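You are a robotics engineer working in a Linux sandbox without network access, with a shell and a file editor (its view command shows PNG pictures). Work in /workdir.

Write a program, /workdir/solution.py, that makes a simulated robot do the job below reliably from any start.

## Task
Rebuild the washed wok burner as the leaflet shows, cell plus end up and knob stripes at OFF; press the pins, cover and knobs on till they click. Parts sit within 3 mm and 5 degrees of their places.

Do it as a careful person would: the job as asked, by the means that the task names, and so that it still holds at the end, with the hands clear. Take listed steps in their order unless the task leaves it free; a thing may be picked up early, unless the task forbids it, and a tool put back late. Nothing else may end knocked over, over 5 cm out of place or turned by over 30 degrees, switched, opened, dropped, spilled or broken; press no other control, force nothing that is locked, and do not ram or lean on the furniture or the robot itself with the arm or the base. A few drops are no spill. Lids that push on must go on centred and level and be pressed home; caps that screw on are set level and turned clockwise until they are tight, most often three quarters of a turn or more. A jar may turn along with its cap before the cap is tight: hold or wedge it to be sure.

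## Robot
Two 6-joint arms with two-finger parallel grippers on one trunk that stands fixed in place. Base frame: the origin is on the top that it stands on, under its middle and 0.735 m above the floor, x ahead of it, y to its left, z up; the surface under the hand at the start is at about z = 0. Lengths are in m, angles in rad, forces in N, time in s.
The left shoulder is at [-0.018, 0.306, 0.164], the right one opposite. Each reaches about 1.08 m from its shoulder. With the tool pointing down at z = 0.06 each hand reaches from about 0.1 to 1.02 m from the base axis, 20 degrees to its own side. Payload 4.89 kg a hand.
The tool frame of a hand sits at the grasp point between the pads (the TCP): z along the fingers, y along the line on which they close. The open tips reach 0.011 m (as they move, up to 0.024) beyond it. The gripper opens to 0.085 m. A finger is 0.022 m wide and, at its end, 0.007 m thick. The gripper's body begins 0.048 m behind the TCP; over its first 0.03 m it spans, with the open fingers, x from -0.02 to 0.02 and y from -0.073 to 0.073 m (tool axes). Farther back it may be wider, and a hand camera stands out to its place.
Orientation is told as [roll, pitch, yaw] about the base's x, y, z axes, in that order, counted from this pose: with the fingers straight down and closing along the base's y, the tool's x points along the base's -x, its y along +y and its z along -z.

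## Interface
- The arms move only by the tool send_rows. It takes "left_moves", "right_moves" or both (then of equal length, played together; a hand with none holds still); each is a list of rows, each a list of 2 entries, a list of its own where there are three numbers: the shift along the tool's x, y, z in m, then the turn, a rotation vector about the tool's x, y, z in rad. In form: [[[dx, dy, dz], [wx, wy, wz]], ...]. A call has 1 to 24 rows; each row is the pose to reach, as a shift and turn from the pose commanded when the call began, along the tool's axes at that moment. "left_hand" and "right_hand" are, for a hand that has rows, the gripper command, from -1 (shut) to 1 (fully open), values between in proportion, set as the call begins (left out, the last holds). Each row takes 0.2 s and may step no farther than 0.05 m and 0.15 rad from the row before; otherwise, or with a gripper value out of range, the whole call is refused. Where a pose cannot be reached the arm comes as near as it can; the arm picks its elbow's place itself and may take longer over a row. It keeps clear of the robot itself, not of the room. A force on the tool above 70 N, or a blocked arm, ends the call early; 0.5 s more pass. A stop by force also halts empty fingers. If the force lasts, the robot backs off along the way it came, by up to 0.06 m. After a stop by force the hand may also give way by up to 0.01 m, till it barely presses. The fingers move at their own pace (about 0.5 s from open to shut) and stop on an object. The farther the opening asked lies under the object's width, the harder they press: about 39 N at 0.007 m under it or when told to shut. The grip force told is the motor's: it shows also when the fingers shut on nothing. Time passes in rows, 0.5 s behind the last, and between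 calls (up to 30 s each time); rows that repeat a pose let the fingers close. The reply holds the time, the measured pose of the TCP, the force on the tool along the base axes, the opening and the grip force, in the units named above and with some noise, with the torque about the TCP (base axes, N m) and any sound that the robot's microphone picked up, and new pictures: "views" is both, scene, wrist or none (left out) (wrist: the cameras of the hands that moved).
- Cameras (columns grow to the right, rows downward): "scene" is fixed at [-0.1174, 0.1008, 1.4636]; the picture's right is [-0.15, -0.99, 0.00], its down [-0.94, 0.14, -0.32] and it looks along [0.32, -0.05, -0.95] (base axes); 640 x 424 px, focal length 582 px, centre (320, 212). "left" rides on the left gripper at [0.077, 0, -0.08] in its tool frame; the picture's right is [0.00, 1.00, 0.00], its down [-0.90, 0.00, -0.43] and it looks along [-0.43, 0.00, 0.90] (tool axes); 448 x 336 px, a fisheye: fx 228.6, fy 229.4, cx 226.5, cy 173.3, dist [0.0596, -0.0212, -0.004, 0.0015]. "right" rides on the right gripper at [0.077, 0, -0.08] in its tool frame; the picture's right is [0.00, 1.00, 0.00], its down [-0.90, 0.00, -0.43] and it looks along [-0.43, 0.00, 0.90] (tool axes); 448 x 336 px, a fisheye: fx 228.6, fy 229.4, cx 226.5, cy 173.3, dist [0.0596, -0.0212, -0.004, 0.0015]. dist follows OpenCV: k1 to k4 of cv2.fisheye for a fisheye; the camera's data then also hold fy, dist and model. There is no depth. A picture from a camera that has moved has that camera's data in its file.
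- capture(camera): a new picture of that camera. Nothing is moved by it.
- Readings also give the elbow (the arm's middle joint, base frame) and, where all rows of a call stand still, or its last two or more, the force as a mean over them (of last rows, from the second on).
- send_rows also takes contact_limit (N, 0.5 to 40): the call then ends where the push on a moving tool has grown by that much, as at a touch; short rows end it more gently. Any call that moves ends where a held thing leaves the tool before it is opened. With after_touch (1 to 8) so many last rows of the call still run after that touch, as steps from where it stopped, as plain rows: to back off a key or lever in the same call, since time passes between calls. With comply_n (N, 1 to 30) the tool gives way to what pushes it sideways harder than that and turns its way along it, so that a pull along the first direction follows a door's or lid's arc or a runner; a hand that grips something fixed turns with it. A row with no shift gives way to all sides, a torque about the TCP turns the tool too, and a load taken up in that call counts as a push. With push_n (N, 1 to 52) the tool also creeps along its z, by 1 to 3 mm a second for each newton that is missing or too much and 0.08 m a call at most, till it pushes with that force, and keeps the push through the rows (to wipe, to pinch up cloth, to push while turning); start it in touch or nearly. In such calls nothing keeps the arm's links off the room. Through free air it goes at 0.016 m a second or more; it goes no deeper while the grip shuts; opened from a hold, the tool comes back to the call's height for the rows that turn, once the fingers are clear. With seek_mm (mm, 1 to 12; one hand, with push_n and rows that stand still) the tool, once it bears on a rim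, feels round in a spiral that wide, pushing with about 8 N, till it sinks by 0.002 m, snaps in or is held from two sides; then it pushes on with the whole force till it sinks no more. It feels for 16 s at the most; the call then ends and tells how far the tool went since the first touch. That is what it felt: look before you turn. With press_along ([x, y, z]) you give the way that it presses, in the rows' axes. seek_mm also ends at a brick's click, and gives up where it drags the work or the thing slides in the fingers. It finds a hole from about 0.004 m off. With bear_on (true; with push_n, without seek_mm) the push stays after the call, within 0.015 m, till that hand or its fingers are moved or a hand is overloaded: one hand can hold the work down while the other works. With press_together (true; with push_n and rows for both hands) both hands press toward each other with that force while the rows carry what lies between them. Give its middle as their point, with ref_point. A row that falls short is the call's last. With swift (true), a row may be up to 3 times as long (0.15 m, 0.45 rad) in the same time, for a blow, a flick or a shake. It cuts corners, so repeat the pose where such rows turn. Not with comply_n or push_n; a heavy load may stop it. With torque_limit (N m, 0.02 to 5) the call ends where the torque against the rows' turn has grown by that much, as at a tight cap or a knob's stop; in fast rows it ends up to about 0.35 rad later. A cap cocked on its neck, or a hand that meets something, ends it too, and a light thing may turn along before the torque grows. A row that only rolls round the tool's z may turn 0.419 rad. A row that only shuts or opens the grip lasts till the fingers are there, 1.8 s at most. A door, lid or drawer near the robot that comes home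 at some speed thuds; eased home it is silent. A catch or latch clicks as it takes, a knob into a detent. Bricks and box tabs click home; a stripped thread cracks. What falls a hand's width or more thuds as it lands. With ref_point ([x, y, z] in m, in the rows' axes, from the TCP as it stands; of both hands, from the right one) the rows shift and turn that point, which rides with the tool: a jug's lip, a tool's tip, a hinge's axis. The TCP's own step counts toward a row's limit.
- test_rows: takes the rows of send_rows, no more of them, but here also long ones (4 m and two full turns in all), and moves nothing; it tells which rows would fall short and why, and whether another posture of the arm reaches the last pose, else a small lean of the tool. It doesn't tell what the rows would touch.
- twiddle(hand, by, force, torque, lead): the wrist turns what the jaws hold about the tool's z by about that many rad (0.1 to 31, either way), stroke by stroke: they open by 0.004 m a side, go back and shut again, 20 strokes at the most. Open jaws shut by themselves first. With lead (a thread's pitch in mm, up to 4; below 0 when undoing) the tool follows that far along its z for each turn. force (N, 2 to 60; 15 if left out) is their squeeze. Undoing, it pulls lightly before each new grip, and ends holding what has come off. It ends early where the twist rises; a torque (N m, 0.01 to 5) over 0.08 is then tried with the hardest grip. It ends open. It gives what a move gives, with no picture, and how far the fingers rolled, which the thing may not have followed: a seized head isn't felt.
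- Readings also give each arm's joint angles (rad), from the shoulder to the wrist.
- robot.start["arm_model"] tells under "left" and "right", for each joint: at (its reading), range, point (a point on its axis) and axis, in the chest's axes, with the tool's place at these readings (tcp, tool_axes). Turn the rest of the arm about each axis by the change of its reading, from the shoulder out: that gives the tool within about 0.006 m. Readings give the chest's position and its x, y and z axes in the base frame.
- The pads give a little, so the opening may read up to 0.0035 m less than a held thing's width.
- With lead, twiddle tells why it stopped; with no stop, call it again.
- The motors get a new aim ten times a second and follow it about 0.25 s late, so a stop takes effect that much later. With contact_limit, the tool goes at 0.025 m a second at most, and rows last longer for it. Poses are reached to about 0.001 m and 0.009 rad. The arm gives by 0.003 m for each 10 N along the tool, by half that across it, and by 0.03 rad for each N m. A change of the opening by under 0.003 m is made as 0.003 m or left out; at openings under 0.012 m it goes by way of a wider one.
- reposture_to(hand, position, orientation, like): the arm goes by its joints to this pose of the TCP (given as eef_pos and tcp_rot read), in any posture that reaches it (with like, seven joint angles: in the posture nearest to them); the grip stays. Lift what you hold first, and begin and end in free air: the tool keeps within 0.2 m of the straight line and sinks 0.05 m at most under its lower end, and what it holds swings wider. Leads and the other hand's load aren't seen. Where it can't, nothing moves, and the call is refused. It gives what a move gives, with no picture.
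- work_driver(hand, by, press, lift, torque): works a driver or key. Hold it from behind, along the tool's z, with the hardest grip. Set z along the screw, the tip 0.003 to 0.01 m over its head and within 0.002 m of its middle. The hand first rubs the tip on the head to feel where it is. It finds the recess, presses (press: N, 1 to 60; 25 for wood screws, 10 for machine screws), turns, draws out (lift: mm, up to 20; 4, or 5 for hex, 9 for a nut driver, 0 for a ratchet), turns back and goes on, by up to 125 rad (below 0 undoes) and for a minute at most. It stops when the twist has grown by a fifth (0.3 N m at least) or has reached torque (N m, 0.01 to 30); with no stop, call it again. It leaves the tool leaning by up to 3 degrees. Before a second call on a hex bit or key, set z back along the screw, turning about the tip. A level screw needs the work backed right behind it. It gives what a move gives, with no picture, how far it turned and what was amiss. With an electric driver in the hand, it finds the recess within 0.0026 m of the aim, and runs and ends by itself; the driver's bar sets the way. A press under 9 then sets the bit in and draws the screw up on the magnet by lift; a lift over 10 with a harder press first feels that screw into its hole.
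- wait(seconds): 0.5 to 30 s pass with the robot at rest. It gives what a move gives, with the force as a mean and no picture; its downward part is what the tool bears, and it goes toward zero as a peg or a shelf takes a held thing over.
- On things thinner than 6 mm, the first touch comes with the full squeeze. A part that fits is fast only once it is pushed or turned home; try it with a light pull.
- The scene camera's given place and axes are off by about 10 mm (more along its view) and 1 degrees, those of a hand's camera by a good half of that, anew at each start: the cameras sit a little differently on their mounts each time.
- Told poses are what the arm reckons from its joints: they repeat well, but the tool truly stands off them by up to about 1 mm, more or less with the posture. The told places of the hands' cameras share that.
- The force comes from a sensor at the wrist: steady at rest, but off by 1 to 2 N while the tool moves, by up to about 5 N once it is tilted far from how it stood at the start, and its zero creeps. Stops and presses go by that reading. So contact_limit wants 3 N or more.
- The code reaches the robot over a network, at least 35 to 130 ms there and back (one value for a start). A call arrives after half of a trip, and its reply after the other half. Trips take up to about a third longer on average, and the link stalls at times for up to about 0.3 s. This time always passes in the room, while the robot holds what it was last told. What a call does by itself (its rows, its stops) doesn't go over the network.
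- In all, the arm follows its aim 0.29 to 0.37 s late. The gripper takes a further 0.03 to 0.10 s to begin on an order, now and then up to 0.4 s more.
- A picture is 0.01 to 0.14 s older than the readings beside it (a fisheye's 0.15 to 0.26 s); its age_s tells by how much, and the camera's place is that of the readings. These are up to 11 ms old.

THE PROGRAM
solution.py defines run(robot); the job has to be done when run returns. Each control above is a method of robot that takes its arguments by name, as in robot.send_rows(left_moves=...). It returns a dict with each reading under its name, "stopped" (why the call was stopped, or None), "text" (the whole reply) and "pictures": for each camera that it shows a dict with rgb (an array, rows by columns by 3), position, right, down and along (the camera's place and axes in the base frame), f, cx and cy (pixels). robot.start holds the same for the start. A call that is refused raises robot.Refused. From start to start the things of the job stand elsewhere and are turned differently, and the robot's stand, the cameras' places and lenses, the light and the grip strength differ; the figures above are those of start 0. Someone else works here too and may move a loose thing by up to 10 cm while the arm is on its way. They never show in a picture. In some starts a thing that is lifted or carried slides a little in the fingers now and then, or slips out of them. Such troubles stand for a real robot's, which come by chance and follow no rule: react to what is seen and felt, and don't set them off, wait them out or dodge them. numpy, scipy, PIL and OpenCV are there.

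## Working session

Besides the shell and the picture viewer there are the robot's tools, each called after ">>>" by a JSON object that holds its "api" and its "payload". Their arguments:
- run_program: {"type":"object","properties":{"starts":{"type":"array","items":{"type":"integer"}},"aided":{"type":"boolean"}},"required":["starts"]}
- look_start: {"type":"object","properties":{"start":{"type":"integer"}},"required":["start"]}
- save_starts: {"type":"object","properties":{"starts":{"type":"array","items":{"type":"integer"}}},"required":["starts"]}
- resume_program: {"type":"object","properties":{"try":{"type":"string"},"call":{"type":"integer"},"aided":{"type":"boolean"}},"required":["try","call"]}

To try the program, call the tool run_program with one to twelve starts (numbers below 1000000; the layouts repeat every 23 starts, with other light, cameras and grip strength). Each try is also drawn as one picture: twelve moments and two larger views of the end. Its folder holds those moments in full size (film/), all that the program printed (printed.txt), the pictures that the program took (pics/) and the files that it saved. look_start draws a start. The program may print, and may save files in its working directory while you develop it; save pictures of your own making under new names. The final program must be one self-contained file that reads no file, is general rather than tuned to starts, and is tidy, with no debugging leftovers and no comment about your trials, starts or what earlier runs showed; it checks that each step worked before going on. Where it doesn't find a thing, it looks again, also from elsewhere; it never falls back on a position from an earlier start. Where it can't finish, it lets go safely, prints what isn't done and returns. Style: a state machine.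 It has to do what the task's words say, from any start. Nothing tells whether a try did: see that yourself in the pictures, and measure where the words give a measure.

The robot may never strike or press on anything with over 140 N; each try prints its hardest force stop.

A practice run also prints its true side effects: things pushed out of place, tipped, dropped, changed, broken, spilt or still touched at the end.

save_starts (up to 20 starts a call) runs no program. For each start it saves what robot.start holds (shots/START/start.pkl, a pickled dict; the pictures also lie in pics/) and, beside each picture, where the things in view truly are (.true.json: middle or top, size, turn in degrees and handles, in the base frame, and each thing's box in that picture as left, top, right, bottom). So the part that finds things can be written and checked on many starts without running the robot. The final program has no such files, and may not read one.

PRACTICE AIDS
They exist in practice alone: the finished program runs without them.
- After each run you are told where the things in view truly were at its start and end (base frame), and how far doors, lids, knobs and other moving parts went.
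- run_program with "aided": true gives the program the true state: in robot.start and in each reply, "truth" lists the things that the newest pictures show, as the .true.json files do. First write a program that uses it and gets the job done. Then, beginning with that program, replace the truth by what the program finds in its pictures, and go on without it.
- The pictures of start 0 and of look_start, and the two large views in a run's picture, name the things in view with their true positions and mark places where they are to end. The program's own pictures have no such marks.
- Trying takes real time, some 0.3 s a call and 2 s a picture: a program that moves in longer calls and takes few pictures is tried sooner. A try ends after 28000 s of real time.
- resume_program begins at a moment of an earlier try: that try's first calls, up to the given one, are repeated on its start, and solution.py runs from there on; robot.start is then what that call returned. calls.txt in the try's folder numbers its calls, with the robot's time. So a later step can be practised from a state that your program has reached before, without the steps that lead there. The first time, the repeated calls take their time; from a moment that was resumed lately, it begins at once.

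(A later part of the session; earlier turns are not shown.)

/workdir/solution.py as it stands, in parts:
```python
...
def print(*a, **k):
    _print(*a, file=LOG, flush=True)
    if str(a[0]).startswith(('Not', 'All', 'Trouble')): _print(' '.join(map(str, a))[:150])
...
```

```bash
cd /workdir; cat src/a_core.py src/b_motion.py
```

```text
"""Rebuilds the wok burner as its leaflet shows.

A state machine finds the case and the parts with the hand cameras, then takes each part in the
leaflet's order: look, grip, measure it in the hand, seat it by force, let go, check.
"""
import copy
import functools
import itertools
import math
from dataclasses import dataclass, replace

import cv2
import numpy as np
from scipy.ndimage import maximum_filter
from scipy.spatial.transform import Rotation

MM = 0.001
TURN = 2 * math.pi
UP = np.array([0.0, 0.0, 1.0])
HANDS = ('left', 'right')
OTHER = {'left': 'right', 'right': 'left'}


# ---------------------------------------------------------------- poses (4 x 4 matrices)

def shift(x=0.0, y=0.0, z=0.0):
    pose = np.eye(4)
    pose[:3, 3] = x, y, z
    return pose


def turn(axis, angle):
    """A turn about the x (0), y (1) or z (2) axis."""
    i, j = (axis + 1) % 3, (axis + 2) % 3
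    pose = np.eye(4)
    pose[i, i] = pose[j, j] = math.cos(angle)
    pose[j, i], pose[i, j] = math.sin(angle), -math.sin(angle)
    return pose


def twist(vector):
    """The pose for a shift (first three numbers) and a rotation vector (last three)."""
    pose = shift(*vector[:3])
    pose[:3, :3] = cv2.Rodrigues(np.array(vector[3:6], float))[0]
    return pose


def tipped(start, end):
    """The smallest turn that takes one direction to another."""
    return twist(np.r_[0, 0, 0, unit(np.cross(start, end)) * math.acos(np.clip(start @ end, -1, 1))])


def between(a, b):
    """Shift and rotation vector that lead from pose a to pose b, in the axes of a."""
    step = inverse(a) @ b
    return step[:3, 3], Rotation.from_matrix(step[:3, :3]).as_rotvec()


def inverse(pose):
    result = np.eye(4)
    result[:3, :3] = pose[:3, :3].T
    result[:3, 3] = -pose[:3, :3].T @ pose[:3, 3]
    return result


def carry(pose, points):
    return np.asarray(points, float) @ pose[:3, :3].T + pose[:3, 3]


def norm(vectors):
    vectors = np.asarray(vectors, float)
    return np.sqrt(np.einsum('...i,...i', vectors, vectors))


def unit(vectors):
    return vectors / (norm(vectors)[..., None] + 1e-12)


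def heading(pose):
    return math.atan2(pose[1, 0], pose[0, 0])


def tilt(pose):
    return math.acos(np.clip(pose[2, 2], -1, 1))


def wrap(angle):
    return (angle + math.pi) % TURN - math.pi


DOWN = turn(1, math.pi)


# ---------------------------------------------------------------- kinematics

BASE = np.array([0.06, 0.42, 0.164])
UPPER, FORE, WRIST, SIDE, HAND = 0.425, 0.392, 0.100, 0.134, 0.242
MIRROR = {'left': np.eye(4), 'right': np.diag([1.0, -1.0, 1.0, 1.0])}
JOINT_LOW = np.array([-2.9, -1.6, 0.33, -1.1, 0.35, -2.98])
JOINT_HIGH = np.array([2.9, 1.9, 2.82, 4.7, 2.8, 2.98])


def link_frames(hand, q):
    """Frames of the shoulder, the upper arm, the forearm, the wrist and the tool."""
    shoulder = MIRROR[hand] @ shift(*BASE) @ turn(2, -q[0])
    upper = shoulder @ turn(1, q[1])
    fore = upper @ shift(z=UPPER) @ turn(1, q[2])
    wrist = fore @ shift(z=FORE) @ turn(1, -q[3])
    tool = (wrist @ shift(WRIST, -SIDE) @ turn(0, q[4] - math.pi / 2) @ turn(2, q[5])
            @ DOWN @ shift(z=HAND) @ MIRROR[hand])
    return shoulder, upper, fore, wrist, tool


def tool_pose(hand, q):
    return link_frames(hand, q)[-1]


def wrist_ahead(q):
    """How far the wrist is ahead of the shoulder's axis; near zero the arm may flip over."""
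    return UPPER * math.sin(q[1]) + FORE * math.sin(q[1] + q[2]) + WRIST * math.cos(q[1] + q[2] - q[3])


def joints_for(hand, pose):
    """The elbow-up joint angles for a tool pose, or None where it is out of reach."""
    pose = MIRROR[hand] @ pose @ MIRROR[hand]
    x, y, z = pose[:3, 3] - pose[:3, 2] * HAND - BASE
    radius = math.hypot(x, y)
    if radius < SIDE + 0.02:
        return None
    pan = -math.atan2(y, x) - math.asin(SIDE / radius)
    local = turn(2, pan) @ pose @ DOWN
    pitch = math.atan2(local[0, 2], local[2, 2])
    ahead = math.sqrt(radius ** 2 - SIDE ** 2) - WRIST * math.cos(pitch)
    z += WRIST * math.sin(pitch)
    cosine = (ahead ** 2 + z ** 2 - UPPER ** 2 - FORE ** 2) / (2 * UPPER * FORE)
    if abs(cosine) >= 1:
        return None
    elbow = math.acos(cosine)
    lift = math.atan2(ahead, z) - math.atan2(FORE * math.sin(elbow), UPPER + FORE * cosine)
    q = np.array([pan, lift, elbow, lift + elbow - pitch,
                  math.acos(np.clip(local[1, 2], -1, 1)), math.atan2(local[1, 0], local[1, 1])])
    return q if np.all((q > JOINT_LOW) & (q < JOINT_HIGH)) else None


# ---------------------------------------------------------------- the robot's body as balls

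def balls(a, b, radius, count):
    return [[*point, radius] for point in np.linspace(a, b, count)]


ARM_BALLS = [np.array(link) * MM for link in (
    balls((0, 0, -100), (0, 0, 20), 62, 4),
    balls((0, -38, 0), (0, -158, 0), 61, 4) + balls((0, -138, 50), (0, -138, 400), 52, 9),
    balls((0, -27, 0), (0, -147, 0), 57, 4) + balls((0, -7, 60), (0, -7, 390), 42, 9),
    balls((0, 13, 0), (0, -127, 0), 42, 5) + balls((20, -134, 0), (110, -134, 0), 42, 3))]
ARM_ROOT, ARM_WRIST, ARM_END = 17, 30, 38
PALM_BALLS = np.array(
    balls((0, 0, -262), (0, 0, -170), 42, 4) + balls((0, 0, -145), (0, 0, -115), 39, 2)
    + balls((0, -25, -68), (0, 25, -68), 22, 3) + balls((-42, -8, -93), (-42, 8, -93), 16, 2)
    + balls((-42, 0, -108), (50, 0, -108), 17, 2) + balls((72, 0, -98), (84, 0, -97), 19, 2)) * MM
FOOT_BALLS = np.array(balls((0, 0, 0), (0, 0, 0), 52, 1) + balls((0, 0, 40), (0, 0, 70), 35, 2)) * MM
MAST_BALLS = np.array(balls((-60, 0, 95), (68, 0, 95), 31, 6) + balls((-15, 0, 130), (-100, 0, 800), 35, 18)
                      + balls((-100, -50, 850), (-100, 50, 850), 100, 2)) * MM
TRUNK_BALLS = np.vstack([FOOT_BALLS, MAST_BALLS])


def fingertip(width):
    """How far the fingertips reach beyond the TCP at this opening."""
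    return 0.0248 - 2.5 * (width - 0.012) ** 2


@functools.lru_cache
def finger_balls(width):
    side, tip = width / 2 / MM, fingertip(width) / MM
    finger = [ball for x in (-8, 0, 8) for ball in
              balls((x, side + 3.5, tip - 3.5), (x, side + 3.5, tip - 34), 3.5, 5)
              + balls((x, side + 9, tip - 10), (x, side + 9, tip - 34), 3.7, 4)]
    for x in (-7, 7):
        finger += balls((x, side + 10, tip - 46), (x, side + 20, tip - 54), 12, 2)
        finger += balls((x, side + 22, tip - 62), (x, 40 + side / 3, -68), 14, 2)
        finger += balls((x * 1.6, side + 4, tip - 49), (x * 1.6, 9 + side / 3, -50), 9, 2)
    finger = np.array(finger) * MM
    return np.vstack([finger, finger * [1, -1, 1, 1]])


def placed(pose, some_balls):
    return np.column_stack([carry(pose, some_balls[:, :3]), some_balls[:, 3]])


def body_balls(hand, q, tool_balls):
    return np.vstack([placed(frame, link) for frame, link
                      in zip(link_frames(hand, q), ARM_BALLS + [tool_balls])])


def ball_gap(a, b):
    squares = (a[:, :3] ** 2).sum(1)[:, None] + (b[:, :3] ** 2).sum(1) - 2 * a[:, :3] @ b[:, :3].T
    return (np.sqrt(np.maximum(squares, 0)) - a[:, 3:] - b[:, 3]).min()


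# ---------------------------------------------------------------- things as boxes and tubes

def box(low, high):
    """A solid: its pose, its half sizes and, for a tube, the middle radius of its wall."""
    low, high = np.array(low) * MM, np.array(high) * MM
    return shift(*(low + high) / 2), (high - low) / 2, -1.0


def tube(inner, outer, bottom, top, x=0, y=0):
    wall = (outer - inner) / 2 if inner else outer
    return (shift(x * MM, y * MM, (bottom + top) / 2 * MM),
            np.array([wall, wall, (top - bottom) / 2]) * MM, (outer - wall) * MM)


def moved(pose, solids):
    return [(pose @ place, half, middle) for place, half, middle in solids]


class Solids:
    """Answers distance and line-of-sight questions for many solids at once."""

    def __init__(self, solids):
        self.solids = solids
        places, halves, self.middle = (np.array(column) for column in zip(*solids))
        self.axes = np.ascontiguousarray(places[:, :3, :3].T)
        self.offset = np.einsum('sij,si->js', places[:, :3, :3], places[:, :3, 3])[:, None]
        self.half, self.round = halves.T[:, None], self.middle >= 0

    def local(self, points):
        """The points in each solid's frame, by axis, point and solid."""
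        return points @ self.axes - self.offset

    def distances(self, points):
        x, y, z = np.abs(self.local(points))
        x, y = np.where(self.round, np.abs(np.sqrt(x * x + y * y) - self.middle), x), np.where(self.round, -1, y)
        over = np.array([x, y, z]) - self.half
        return np.sqrt((np.maximum(over, 0) ** 2).sum(0)) + np.minimum(over.max(0), 0)

    def distance(self, points):
        return self.distances(points).min(1)

    def around(self, points, reach):
        """The first solid and those that come within reach of the points."""
        near = self.distances(points).min(0) < reach
        return Solids(self.solids[:1] + list(itertools.compress(self.solids[1:], near[1:])))

    def gap(self, some_balls):
        return (self.distance(some_balls[:, :3]) - some_balls[:, 3]).min()

    def hide(self, points, eye):
        """Which of the points can't be seen from the eye."""
        if len(points) > 2000:
            return np.hstack([self.hide(some, eye) for some in np.array_split(points, len(points) // 1000)])
        start = self.local(points).astype(np.float32)
        ray = self.local(eye[None]).astype(np.float32) - start + 1e-9
        half = np.copysign(np.float32(self.half - 0.3 * MM), ray)
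        near, far = (-half - start) / ray, (half - start) / ray
        enter = np.maximum(np.where(self.round, near[2], near.max(0)), 0)
        leave = np.minimum(np.where(self.round, far[2], far.min(0)), 1)
        start, ray = start[:2], ray[:2]
        closest = np.clip(-(start * ray).sum(0) / (ray * ray).sum(0), enter, leave)
        least, first, last = (np.sqrt(((start + ray * t) ** 2).sum(0)) for t in (closest, enter, leave))
        wall = self.half[0] - 0.3 * MM
        in_wall = (least < self.middle + wall) & (np.maximum(first, last) > self.middle - wall)
        return ((enter < leave) & (in_wall | ~self.round)).any(1)


# ---------------------------------------------------------------- moving the arms

OPEN = 0.085
GIVE = 0.0003          # m that the arm gives for each N along the tool
LINK_GAP = 0.034
HAND_GAP = 0.012
TRAVEL_GAP = 0.02
NO_BALLS = np.zeros((0, 4))
PARKED = np.array([0, -0.45, 1.1, 0.65, TURN / 4, 0])


class Trouble(Exception):
    """A step did not work out; the state machine decides what to try next."""


class Arms:
    """Plans and runs the arms' moves and keeps their latest readings."""

    def __init__(self, robot):
        self.robot = robot
        self.reply = robot.start
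        self.load = {hand: NO_BALLS for hand in HANDS}
        self.random = np.random.default_rng(0)
        self.clicked = False

    def pose(self, hand):
        pose = shift(*self.reply[hand + '_eef_pos'])
        pose[:3, :3] = Rotation.from_euler('xyz', self.reply[hand + '_tcp_rot']).as_matrix()
        return pose @ DOWN

    def joints(self, hand):
        return np.delete(np.array(self.reply[hand + '_joint angles']), 2)

    def parked(self, hand):
        return np.abs(self.joints(hand) - PARKED).max() < 0.05

    def width(self, hand):
        return self.reply[hand + '_width']

    def bearing(self, hand):
        """The upward force on the tool."""
        return self.reply[hand + '_wrist_force'][2]

    def force(self, hand):  # dev
        return np.array(self.reply[hand + '_wrist_force'])  # dev
  # dev
    def tool_balls(self, hand, width=None):
        fingers = finger_balls(self.width(hand) if width is None else width)
        return np.vstack([PALM_BALLS, fingers, self.load[hand]])

    def gauge(self, hand, things, walls, other_joints):
        """A function that gives the gap to the things, and the gap to spare to the walls and the robot itself.

        It takes joint angles, the tool's balls and more of them that may come near the things.
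        """
        things, walls, other = Solids(things), Solids(walls), OTHER[hand]
        others = np.vstack([body_balls(other, other_joints, self.tool_balls(other)), FOOT_BALLS - [0, 0, 0, 0.006]])

        def gaps(q, tool_balls, exempt=NO_BALLS):
            body = body_balls(hand, q, np.vstack([tool_balls, exempt]))
            links = min(ball_gap(body[ARM_WRIST:], body[:ARM_ROOT]), ball_gap(body[4:], others), walls.gap(body[8:ARM_END]))
            rest = min(ball_gap(body[8:], MAST_BALLS), walls.gap(body[4:]))
            spare = min(links - LINK_GAP, rest - HAND_GAP, wrist_ahead(q) - 0.115)
            return things.gap(body[8:len(body) - len(exempt)]), spare
        return gaps

    def route(self, hand, start, goal, gaps):
        """Joint waypoints from the start to the goal that keep clear, or None."""
        least = np.minimum(np.minimum(gaps(start), gaps(goal)) - 0.004, [TRAVEL_GAP, 0])

        def clear(path):
            steps = spread(path, 0.04)
            return all(np.all(gaps(q) >= least) for q in steps[::5] + steps)

        def raised(q, height):
            return joints_for(hand, shift(z=height) @ tool_pose(hand, q))

        if clear([start, goal]):
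            return [start, goal]
        tops = [tool_pose(hand, q)[2, 3] for q in (start, goal)]
        for height in (0, 0.04, 0.1, 0.2):
            path = [start, raised(start, max(tops) + height - tops[0]),
                    raised(goal, max(tops) + height - tops[1]), goal]
            if all(q is not None for q in path) and clear(path):
                return path
        for attempt in range(300):
            vias = [start + (goal - start) * share + self.detour(0.2 + attempt / 400)
                    for share in ((0.5,), (0.1, 0.9))[attempt % 2]]
            path = [start, *np.clip(vias, JOINT_LOW, JOINT_HIGH), goal]
            if clear(path):
                return path
        return None

    def detour(self, size):
        """A random change of the joints that keeps the tool's lean."""
        pan, lift, elbow = self.random.normal(0, size, 3)
        return np.array([pan, lift, elbow, lift + elbow, 0, 0])

    def rows(self, hand, poses):
        here = self.pose(hand)
        return [[part.tolist() for part in between(here, pose)] for pose in poses]

    def send(self, hand, poses, width=None, **options):
        """Runs the poses as rows and tells why they were stopped, if they were."""
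        if width is not None:
            options[hand + '_hand'] = float(np.clip(2 * width / OPEN - 1, -1, 1))
        for first in range(0, len(poses), 24):
            options[hand + '_moves'] = self.rows(hand, poses[first:first + 24])
            try:
                self.reply = self.robot.send_rows(**options)
            except self.robot.Refused as refusal:
                raise Trouble(f'a move was refused: {refusal}') from refusal
            self.clicked |= 'snap' in self.reply['text']
            if self.reply['stopped']:
                return self.reply['stopped']
            if 'out of reach' in self.reply['text']:
                return 'out of reach'
        return None

    def line(self, hand, goal, step=0.04, rest=1, **options):
        """Moves the tool straight to a pose."""
        here = self.pose(hand)
        move, spin = between(here, goal)
        count = max(1, math.ceil(max(norm(move) / step, norm(spin) / 0.13)))
        poses = [here @ twist(np.r_[move, spin] * i / count) for i in range(1, count + 1)]
        return self.send(hand, poses + [goal] * rest, **options)

    def grip(self, hand, width, rest=3):
        return self.send(hand, [self.pose(hand)] * rest, width=width)

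    def follow(self, hand, path, rest=2, **options):
        """Moves the arm along joint waypoints, setting off and arriving gently."""
        offset = self.pose(hand) @ inverse(tool_pose(hand, path[0]))
        fine = [offset @ tool_pose(hand, q) for q in spread(path, 0.008)]
        steps = [between(a, b) for a, b in zip(fine, fine[1:])]
        way = np.cumsum([0] + [max(norm(move) / 0.04, norm(spin) / 0.13) for move, spin in steps])
        marks = np.linspace(0.35, way[-1] - 0.3, math.ceil(way[-1] + 0.35)) if way[-1] > 0.7 else []
        poses = [fine[i] for i in np.searchsorted(way, marks)]
        return self.send(hand, poses + [fine[-1]] * (rest + 1), **options)


def spread(path, step):
    """The joint path with points no farther apart than the step."""
    points = [path[0]]
    for a, b in zip(path, path[1:]):
        points += list(np.linspace(a, b, math.ceil(np.abs(b - a).max() / step) + 1)[1:])
    return points
```

```bash
cd /workdir; cat src/c_models.py src/g_plan.py; cat dev/build.py dev/hooks.py
```

```text
# ---------------------------------------------------------------- edge models (sizes in mm)
# An edge sample is five vectors: its place, its direction, the normals of its two faces and,
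# in the fifth, whether it shows when both faces are turned to the eye.

def edge_samples(points, tangents, first, second, sharp):
    vectors = np.broadcast_arrays(np.asarray(points) * MM, tangents, first, second, float(sharp))
    return np.stack(vectors, -2).reshape(-1, 5, 3)


def straight(a, b, first, second, step=4):
    a, b = np.array(a, float), np.array(b, float)
    count = int(np.clip(norm(b - a) / step, 2, 24))
    points = a + (b - a) * ((np.arange(count) + 0.5) / count)[:, None]
    return edge_samples(points, unit(b - a), np.array(first), np.array(second), True)


def turned(profile, x=0, y=0):
    """Edges of a round body; the (radius, height) profile runs with the material on its left."""
    profile = np.array(profile, float)
    steps = np.diff(profile, axis=0)
    normals = unit(steps[:, ::-1] * [1, -1])

    def around(pairs, angles):
        radius, height = np.reshape(pairs, (-1, 2)).T[:, :, None]
        return np.stack(np.broadcast_arrays(radius * np.cos(angles), radius * np.sin(angles), height), -1)

    edges = []
    for corner, first, second in zip(profile[1:], normals, normals[1:]):
        angles = np.linspace(0, TURN, int(np.clip(corner[0] * 2, 10, 90)), endpoint=False)
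        edges.append(edge_samples(around(corner, angles) + [x, y, 0], around((1, 0), angles + TURN / 4),
                                  around(first, angles), around(second, angles), first @ second < 0.8))
    angles = np.linspace(0, TURN, 48, endpoint=False)
    for corner, step, normal in zip(profile, steps, normals):
        if normal[0] > 0.3:
            count = math.ceil(norm(step) / 3.5)
            points = corner + step * ((np.arange(count) + 0.5) / count)[:, None]
            edges.append(edge_samples(around(points, angles) + [x, y, 0], around(unit(step), angles),
                                      around(normal, angles - TURN / 96),
                                      around(normal, angles + TURN / 96), False))
    return np.vstack(edges)


def slab(outline, near, far):
    """Edges of a plate between two values of y; its (x, z) outline runs anticlockwise."""
    corners = np.insert(np.array(outline, float), 1, 0, axis=1)
    following = np.roll(corners, -1, 0)
    normals = unit((following - corners)[:, ::-1] * [1, 0, -1])
    across = np.array([0.0, 1.0, 0.0])
    edges = []
    for a, b, normal, before in zip(corners, following, normals, np.roll(normals, 1, 0)):
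        edges += [straight(a + across * near, b + across * near, normal, -across),
                  straight(a + across * far, b + across * far, normal, across),
                  straight(a + across * near, a + across * far, normal, before)]
    return np.vstack(edges)


def block(low, high):
    (x0, y0, z0), (x1, y1, z1) = low, high
    return slab([(x0, z0), (x1, z0), (x1, z1), (x0, z1)], y0, y1)


def edges_moved(pose, edges):
    result = edges.copy()
    result[:, :4] = edges[:, :4] @ pose[:3, :3].T
    result[:, 0] += pose[:3, 3]
    return result


def spaced(points, count):
    """So many of the points, as far from each other as may be."""
    chosen = [norm(points - points.mean(0)).argmax()]
    while len(chosen) < count:
        chosen.append(norm(points[:, None] - points[chosen]).min(1).argmax())
    return points[chosen]


class Model:
    """The shape of a thing: edges to match in pictures, solids to keep clear of, and balls inside it."""

    def __init__(self, edges, solids):
        self.edges, self.solids = np.vstack(edges), solids
        self.bulk = Solids(solids)
        low, high = self.edges[:, 0].min(0), self.edges[:, 0].max(0)
        self.middle, self.size = (low + high) / 2, norm(high - low) / 2
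        self.corners = spaced(self.edges[:, 0], 24)

    def filling(self):
        points = self.middle + np.random.default_rng(0).uniform(-0.5, 0.5, (3000, 3)) * np.ptp(self.edges[:, 0], axis=0)
        depth = -self.bulk.distance(points)
        return spaced(np.column_stack([points, depth])[depth > 0.45 * depth.max()], 24)

    def outline(self, eye):
        """The edges seen from an eye given in the thing's frame, and which of them are contours."""
        sight = eye - self.edges[:, 0]
        first, second = ((self.edges[:, face] * sight).sum(1) > 0 for face in (2, 3))
        shown = np.flatnonzero((first != second) | (first & (self.edges[:, 4, 0] > 0)))
        shown = shown[~self.bulk.hide(self.edges[shown, 0], eye)]
        return self.edges[shown, 0], self.edges[shown, 1], (first != second)[shown]


# ---------------------------------------------------------------- choosing where to look from

CAMERA = shift(0.077, 0, -0.08) @ turn(1, -0.445) @ turn(2, TURN / 4)


def seconds(a, b):
    """About how long the tool takes from one pose to another."""
    move, spin = between(a, b)
    return max(norm(move) / 0.2, norm(spin) / 0.65)


def viewpoint(target, yaw, lean, distance):
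    """The tool pose that has the target in the clear part of the picture, above the fingers."""
    return shift(*target) @ turn(2, yaw) @ turn(1, -lean) @ DOWN @ shift(*-carry(CAMERA, [0, -0.15 * distance, distance]))


def in_sight(camera, points, hiders, robot_balls):
    """Which points a camera at this pose would show."""
    eye = camera[:3, 3]
    x, y, z = carry(inverse(camera), points).T
    seen = (np.abs(x) < 1.1 * z) & (np.abs(y) < 0.72 * z)
    rays, centres = points[seen] - eye, robot_balls[:, :3] - eye
    outside = norm(centres) > robot_balls[:, 3] + 0.01
    centres, radii = centres[outside], robot_balls[outside, 3] + 0.004
    along = unit(rays) @ centres.T
    blocked = (along > 0) & (along < norm(rays)[:, None]) & (norm(centres) ** 2 - along ** 2 < radii ** 2)
    seen[seen] = ~blocked.any(1)
    if seen.any():
        seen[seen] = ~hiders.hide(points[seen], eye)
    return seen


class Curiosity:
    """How much a further picture would tell about some points, after the views so far."""

    def __init__(self, points, near, views, hiders, slope=0.0):
        self.points, self.near, self.hiders, self.slope = points, near, hiders, slope
        self.past = []
        for view in views:
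            seen = view.sees(points)[1]
            if seen.any():
                seen[seen] = ~hiders.hide(points[seen], view.eye)
                self.past.append((self.clarity(view.eye) * seen, unit(view.eye - points)))

    def clarity(self, eye):
        sight = eye - self.points
        slope = np.arccos(unit(sight)[:, 2])
        return ramp(-norm(sight), -1.5 * self.near, -self.near) * ramp(slope, self.slope - 0.6, self.slope)

    def left(self, eye=None):
        """For each point, the share that is still unknown, as seen from an eye or from anywhere."""
        share = np.ones(len(self.points))
        for clarity, sight in self.past:
            alike = 0 if eye is None else ramp((unit(eye - self.points) * sight).sum(1), 0.6, 0.98)
            share *= 1 - clarity * (0.65 + 0.33 * alike)
        return share

    def gain(self, camera, robot_balls):
        eye = camera[:3, 3]
        return (self.left(eye) * self.clarity(eye)) @ in_sight(camera, self.points, self.hiders, robot_balls)


# ---------------------------------------------------------------- choosing a grip

HOVER = 0.055
RELEASE = 0.008
PAD = 11
SPINS = [turn(2, k * TURN / 24) for k in range(24)]
LEANS = (0, 0.2, -0.2, 0.4, -0.4, 0.6, -0.6, 0.8, -0.8, 1.0, -1.0)


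@dataclass
class Plan:
    cost: float
    hand: str
    hold: np.ndarray       # the tool's pose in the part's frame
    width: float           # between the pads when they hold the part
    opening: float
    goal: np.ndarray       # where the part is to be put
    to_seat: bool = True


def upright_holds(kind):
    """Ways to hold a part from above: cost, the tool's pose, the width held and the opening to come with.

    The pads' lowest corner lies near the foot of the band, and their tips cross the part's axis
    in their middle or toward one side.
    """
    low, high = kind.band
    centre = shift(kind.wall * MM, 0, 0) if kind.model is ARM else shift(0, kind.wall * MM, 0)
    for lean, lift, aside, spare, flip in itertools.product(
            LEANS, (0, 3, -3), (0, -5, 5), (22, 9), (0, TURN / 2) if kind.wall else (0,)):
        slant = abs(math.sin(lean))
        foot = low + lift + (PAD + aside) * slant
        contact = min(high - foot, (PAD - aside) / (slant + 1e-9))
        if contact > 3.5 and (lean or not aside):
            hold = (centre @ shift(z=foot * MM) @ turn(2, flip) @ turn(1, lean) @ DOWN
                    @ shift(-aside * np.sign(lean) * MM, 0, -fingertip(kind.thickness * MM)))
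            cost = 3 * abs(lean) + 0.2 * abs(lift) + 0.04 * (aside + 5) + 0.6 * (spare < 20) + 2 * ramp(-contact, -8, -3)
            yield cost, hold, kind.thickness * MM, (kind.thickness + spare) * MM


def pad_places():
    """Costs and poses of the pads' tips about a point that they are to pinch, in a frame whose z is up.

    Their lowest corner lies a little deeper than the point, and they cover it in their middle or toward one side.
    """
    for lean, (cost, depth), side in itertools.product(LEANS, ((0, 9), (1, 4.4), (4, 1.9)), (0, -1, 1)):
        sine, cosine = abs(math.sin(lean)) + 1e-9, math.cos(lean)
        behind, ahead = depth * sine / cosine, min(depth * cosine / sine, 2 * PAD * cosine)
        play = (behind + ahead) / 2 - 4
        if play > 2 or not side:
            aside = math.copysign(1, lean) * (PAD * cosine - (ahead - behind) / 2 + side * play)
            yield cost + abs(side), shift(-aside * MM, 0, (PAD * sine - depth) * MM) @ turn(1, lean) @ DOWN


def free_holds(kind, pose):
    """Ways to hold a part in any pose, across one of its widths; told like the upright ones."""
    for middle, direction, width in kind.widths:
        for spin in SPINS[:12 if direction[0] and kind.model is not ARM else 1]:
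            across = spin @ shift(*np.multiply(middle, MM)) @ tipped(np.eye(3)[1], unit(np.array(direction)))
            up = (pose @ across)[2, :3]
            for cost, tips in pad_places() if abs(up[1]) < 0.72 else ():
                hold = across @ turn(1, math.atan2(up[0], up[2])) @ tips @ shift(z=-fingertip(width * MM))
                if kind.model.bulk.gap(placed(hold, finger_balls((width + 3) * MM))) > 0:
                    for flip, (extra, spare) in itertools.product(SPINS[::12], ((0, 22), (0.6, 10), (4, 5))):
                        yield cost + extra + 3 * abs(up[1]), hold @ flip, width * MM, min((width + spare) * MM, OPEN)


def above(pose, height):
    """A tool pose drawn back as steeply upward as can be without going sideways to the pads."""
    return shift(*height * unit(UP - pose[2, 1] * pose[:3, 1])) @ pose


def pinched(planned, reached):
    """The hold once the pads have shut: as reached, but with the part centred and square between them."""
    move, spin = between(planned, reached)
    return planned @ twist([move[0], 0, move[2], 0, spin[1], 0])


@functools.cache
def swept(width, opening):
    """The room that the fingers need to go between two openings."""
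    return np.vstack([finger_balls(width), finger_balls(opening)])


def cheapest(plans):
    return min(filter(None, plans), key=lambda plan: plan.cost, default=None)


class Planner:
    """Finds a hand and a hold with which a part can be both taken and put.

    chance blurs the costs, so that a second try differs from the first.
    """

    def __init__(self, arms, scene, part, chance=0.0):
        self.arms, self.scene, self.part, self.chance = arms, scene, part, chance
        self.solids = scene.things(part)
        self.gauges = {hand: arms.gauge(hand, self.solids, scene.walls(), PARKED) for hand in HANDS}
        self.holds = sorted(upright_holds(part.kind), key=lambda entry: entry[0])

    def around(self, point):
        return Solids(self.solids).around(point[None], 0.22)

    def cost(self, hand, pose, nearby_solids, fingers):
        """How awkward it is to come down to this tool pose; infinite if it can't be done."""
        if pose[2, 2] > -0.4 or nearby_solids.gap(placed(pose, fingers)) < 0.8 * MM:
            return math.inf
        joints = [joints_for(hand, above(pose, height)) for height in (0, HOVER, HOVER + 0.04)]
        gaps = [nearby_solids.gap(placed(above(pose, height), fingers)) for height in (0, 0.012, 0.03)]
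        if min(gaps) < 0.8 * MM or any(q is None for q in joints):
            return math.inf
        gap, spare = np.min([self.gauges[hand](q, PALM_BALLS, fingers) for q in joints], 0)
        if gap < 0.005 or spare < 0.004:
            return math.inf
        q = joints[0]
        return (3 * ramp(-gaps[0], -0.006, 0) + 2 * ramp(-gaps[1], -0.012, 0) + 2 * ramp(-gap, -0.025, 0)
                + 2 * ramp(-spare, -0.03, 0) + 3 * ramp(-q[2], -0.9, -0.2) + 2 * ramp(abs(q[5]), 2.4, 3)
                + 3 * (1 + pose[2, 2]))

    def best(self, goal, to_seat=True):
        """The cheapest plan that takes the part straight to a goal, or None."""
        part, kind = self.part, self.part.kind
        spins = SPINS[:1] if kind.model is ARM else SPINS
        at_part, at_goal = self.around(part.middle), self.around(goal[:3, 3])
        lowest, plan = math.inf, None
        for extra, hold, width, opening in self.holds:
            opened, released = swept(width, opening), swept(width, width + RELEASE)
            for hand in HANDS if extra < lowest - 2 else ():
                takes = np.array([self.cost(hand, part.pose @ spin @ hold, at_part, opened) for spin in spins])
                if extra + takes.min() >= lowest:
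                    continue
                puts = np.array([self.cost(hand, goal @ spin @ hold, at_goal, released) for spin in spins])
                rolls = [[0 if q is None else q[5] for q in (joints_for(hand, pose @ spin @ hold) for spin in spins)]
                         for pose in (part.pose, goal)]
                total = extra + takes[:, None] + puts + 0.3 * np.abs(np.subtract.outer(*rolls))
                total += 0.3 * np.abs(rolls[0] - self.arms.joints(hand)[5])[:, None] + self.arms.parked(hand)
                total += self.chance * self.arms.random.random(total.shape)
                if to_seat and not kind.round:
                    total[~np.eye(len(spins), dtype=bool)] = math.inf
                take, put = np.unravel_index(total.argmin(), total.shape)
                if total[take, put] < lowest:
                    lowest = total[take, put]
                    plan = Plan(lowest, hand, spins[take] @ hold, width, opening,
                                goal @ spins[put] @ inverse(spins[take]), to_seat)
        return plan

    def takes(self, pose):
        """All the ways to take the part at any pose, as plans without a goal, the cheapest first."""
        plans, nearby_solids = [], self.around(pose[:3, 3])
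        for (extra, hold, width, opening), hand in itertools.product(free_holds(self.part.kind, pose), HANDS):
            cost = extra + self.cost(hand, pose @ hold, nearby_solids, swept(width, opening))
            if cost < math.inf:
                plans.append(Plan(cost + self.chance * self.arms.random.random(), hand, hold, width, opening, None))
        return sorted(plans, key=lambda plan: plan.cost)

    def slant_cost(self, spot, nearby_solids):
        """How awkward it is to take a part that lies along the x of this spot from the side of its top."""
        pose, fingers = spot @ shift(z=0.035) @ turn(1, 0.85) @ DOWN, finger_balls(OPEN)
        return min(self.cost(hand, pose @ flip, nearby_solids, fingers) for hand in HANDS for flip in SPINS[::12])

    def puts(self, takes, places, standing):
        """Plans that end the cheapest takes by standing the part at a place, or by laying it ready for that."""
        model, tries = self.part.kind.model, dict.fromkeys(HANDS, 0)
        spots = [(shift(*place) @ spin, self.around(place)) for place in places for spin in SPINS[::2]]
        extras = [0 if standing else self.slant_cost(*spot) for spot in spots]
        for take in takes:
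            up = UP if standing else side_up(model, -take.hold[:3, 2])
            rest, fingers = resting(model, 0, up), swept(take.width, take.width + RELEASE)
            rest = turn(2, -math.atan2(rest[1, 2], rest[0, 2])) @ rest
            drop = max(MM - (carry(rest @ take.hold, fingers[:, :3])[:, 2] - fingers[:, 3]).min(), 0)
            if up @ take.hold[:3, 2] > -0.55 or drop > 7 * MM * (not standing) or tries[take.hand] > 12:
                continue
            tries[take.hand] += 1
            roll = joints_for(take.hand, self.part.pose @ take.hold)[5]
            for (spot, nearby_solids), extra in zip(spots, extras):
                goal = shift(z=drop) @ spot @ rest
                cost = take.cost + extra + self.cost(take.hand, goal @ take.hold, nearby_solids, fingers)
                if cost < math.inf:
                    cost += 0.3 * abs(joints_for(take.hand, goal @ take.hold)[5] - roll) + 300 * drop
                    yield replace(take, cost=cost, goal=goal, to_seat=False)

    def by_stages(self):
        """A plan that brings the part to a free place on the table, where it can be gripped better."""
        model, places = self.part.kind.model, self.scene.free_places(self.part)
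        plan = cheapest(self.best(shift(*place) @ resting(model, spin), False)
                        for place in places for spin in np.arange(0, TURN, TURN / 8 if model is ARM else TURN))
        if plan and tilt(self.part.pose) < 0.3:
            return plan
        takes = self.takes(self.part.pose)
        return cheapest([plan, *self.puts(takes, places, True)]) or cheapest(self.puts(takes, places, False))

    def touches(self):
        """The easiest ways to put the closed fingers on the part's top, as plans without a goal."""
        part, plans, nearby_solids = self.part, [], self.around(self.part.middle)
        inside = placed(part.pose, part.kind.model.filling)
        tops = inside[:, :3] + inside[:, 3:] * UP
        top = tops[np.argmin(norm(tops - tops.mean(0)) - 2 * tops[:, 2])]
        for hand, spin, lean in itertools.product(HANDS, SPINS, LEANS):
            pose = shift(*top) @ spin @ turn(1, lean) @ DOWN @ shift(np.sign(lean) * PAD * MM, 0, -fingertip(0))
            cost = self.cost(hand, pose, nearby_solids, finger_balls(0)) + self.chance * self.arms.random.random()
            plans.append(Plan(cost + 3 * abs(lean), hand, inverse(part.pose) @ pose, 0, 0, None, False))
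        return sorted(plans, key=lambda plan: plan.cost)[:30]

    def drag(self):
        """A plan that draws the part along the ground to where it has more room and can be gripped."""
        part, scene, plans = self.part, self.scene, []
        touches, nearby_solids = self.touches(), self.around(part.middle)
        solids, inside = Solids(self.solids + scene.walls()), placed(part.pose, part.kind.model.filling)
        moves = np.array([length * spin[:3, 0] for length in (0.025, 0.06) for spin in SPINS])
        rooms = [solids.distance(part.middle + move + nearby(0.04, 0.02) + 0.05 * UP).mean() for move in moves]
        for move in moves[np.argsort(rooms)[::-1]]:
            gaps = [solids.gap(placed(shift(*share * move), inside)) for share in np.linspace(0, 1, 7)]
            here, there = scene.grounded([part.middle, part.middle + move])[:, 2]
            if len(plans) < 5 and min(gaps) > min(gaps[0], 0) - 2 * MM and there > here - 0.01:
                goal = shift(*move) @ part.pose
                costs = [touch.cost + self.cost(touch.hand, goal @ touch.hold, nearby_solids, finger_balls(0))
                         for touch in touches]
                if min(costs) < math.inf:
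                    later = min((take.cost for take in self.takes(goal)), default=30 + len(plans))
                    plans.append(replace(touches[np.argmin(costs)], cost=min(costs) + later, goal=goal))
        return cheapest(plans)
import glob, sys, re
src=''.join(open(f).read() for f in sorted(glob.glob('/workdir/src/[a-y]_*.py')))
if '--final' in sys.argv:
    src=''.join(l for l in src.splitlines(True) if not l.rstrip().endswith('# dev'))
else:
    src+=open('/workdir/dev/hooks.py').read()
    for a in sys.argv[1:]:
        src+='\n'+(open(a).read() if a.endswith('.py') else a)+'\n'
compile(src,'solution.py','exec')
open('/workdir/solution.py','w').write(src); print(len(src.splitlines()),'lines')


# ---- development hooks
import pickle, time, re
np.set_printoptions(suppress=True, linewidth=200, precision=4)
SNAPS = []
LOG = open('trace.txt', 'w')
_print = print
def print(*a, **k):
    _print(*a, file=LOG, flush=True)
    if str(a[0]).startswith(('Not', 'All', 'Trouble')): _print(' '.join(map(str, a))[:150])
STATE = ['']
def trace(*a):
    if a[0] == '--': STATE[0] = a[1]
    if a[0] == 'coarse done': STATE[0] = 'close'
    print('   ', *[round(float(x), 4) if isinstance(x, (float, np.floating)) else x for x in a], flush=True)
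def dump(w, hand, reply):
    SNAPS.append(dict(hand=hand, pic={**reply['pictures'][hand], 'rgb': cv2.imencode('.png', reply['pictures'][hand]['rgb'])[1]}, pose=w.arms.pose(hand), t=w.arms.reply['t'],
                      q={k: w.arms.joints(k) for k in HANDS}, w={k: w.arms.width(k) for k in HANDS}, notes=[], truth=reply.get('truth'), state=STATE[0], mounts=dict(w.scene.mounts),
                      case=w.scene.case, mat=w.scene.mat, leaflet=w.scene.leaflet, walls=(w.scene.right, w.scene.left, w.scene.far),
                      parts=[(p.pose, p.seat) for p in w.scene.parts], held=getattr(w, 'held', None) and w.scene.parts.index(w.held)))
    print(f'    [snap {len(SNAPS) - 1} {hand}]')
def found_trace(scene, kind, score, pose, ok):
    if ok or score > 0.42: trace(kind.name, round(score, 2), (carry(pose, kind.model.middle) / MM).round(), round(tilt(pose), 2), 'TAKEN' if ok else '')
def note(w, model, pose):
    SNAPS[-1]['notes'].append((next(k for k, v in globals().items() if v is model and k.isupper()), pose))
def extras(reply):
    t = reply['text']; s = str(reply['stopped'])
    if 'force on the tool changed' in s: s = 'TOUCH'
    return s + ' | ' + ' '.join(l for l in t.split('\n') if not re.match(r'\s*(left_|right_|chest|t:|head pan|truth|.* joints allow|.*force on the tool changed)', l))[:300]
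def report(w, what):
    a, h = w.arms, w.plan.hand
    trace(what, ((a.pose(h) - w.target)[:3, 3] / MM).round(2), a.force(h), a.width(h), extras(a.reply))
def after_survey(w):
    s = w.scene
    print('case', s.case[:3, 3], heading(s.case), 'walls', s.right, s.left, s.far, 'cpu', time.process_time())
    for p in s.parts: print('  ', p.kind.name, None if p.pose is None else ((p.middle / MM).round(1), round(tilt(p.pose), 2)))
    if 'STOP_AFTER_SURVEY' in globals(): raise SystemExit
_run = run
def run(robot):
    try:
        _run(robot)
    except SystemExit:
        pass
    finally:
        print('cpu', time.process_time())
        pickle.dump(SNAPS, open('shots.pkl', 'wb'))
```

```bash
cd /workdir; python3 dev/build.py --final; awk 'length>120{print FILENAME":"FNR": "length": "$0}' solution.py; python3 - <<'EOF'
import ast,collections,re
src=open('/workdir/solution.py').read(); t=ast.parse(src)
words=collections.Counter(re.findall(r'[A-Za-z_]\w*',re.sub(r'""".*?"""|#[^\n]*','',src,flags=re.S)))
for n in ast.walk(t):
    if isinstance(n,(ast.FunctionDef,ast.ClassDef)) and words[n.name]<2: print('unused def',n.name)
    if isinstance(n,ast.Name) and isinstance(n.ctx,ast.Store) and words[n.id]<2: print('unused name',n.id,n.lineno)
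    if isinstance(n,ast.Attribute) and isinstance(n.ctx,ast.Store) and words[n.attr]<2: print('unused attr',n.attr,n.lineno)
    if isinstance(n,ast.FunctionDef):
        loads={x.id for x in ast.walk(n) if isinstance(x,ast.Name) and isinstance(x.ctx,ast.Load)}
        for x in ast.walk(n):
            if isinstance(x,ast.Name) and isinstance(x.ctx,ast.Store) and x.id not in loads and x.id!='_': print('unused local',n.name,x.id)
        for a in n.args.args:
            if a.arg not in loads and a.arg!='self': print('unused arg',n.name,a.arg)
EOF
python3 -m pyflakes solution.py 2>&1 | head -5; grep -n "trace\|dev\b\|report(\|note(" solution.py
```

```text
2314 lines
solution.py:324: 124:             links = min(ball_gap(body[ARM_WRIST:], body[:ARM_ROOT]), ball_gap(body[4:], others), walls.gap(body[8:ARM_END]))
solution.py:1021: 124:         self.sights = sorted(sights, key=lambda sight: -(1 / norm(points[sight[1] & self.likely] - sight[0].eye)).sum())[:5]
solution.py:1358: 121:         points = flat_grid(np.arange(0.22, 0.6, 0.02), np.arange(self.right + 0.1, self.left - 0.1, 0.02)).reshape(-1, 3)
solution.py:1505: 122:     return shift(*target) @ turn(2, yaw) @ turn(1, -lean) @ DOWN @ shift(*-carry(CAMERA, [0, -0.15 * distance, distance]))
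solution.py:1590: 121:             cost = 3 * abs(lean) + 0.2 * abs(lift) + 0.04 * (aside + 5) + 0.6 * (spare < 20) + 2 * ramp(-contact, -8, -3)
solution.py:1898: 121:             centre, reach = (rings[attempt // 6 % len(rings)], 0.14) if rings and attempt % 6 < 4 else (shift(0.35), 0.3)
solution.py:1900: 121:             self.look(carry(centre, nearby(reach, reach / 3) + 0.105 * UP), 0.32, (hand,), yaws=(yaw - 0.25, yaw + 0.25))
unused def run
python3.13: No module named pyflakes
```

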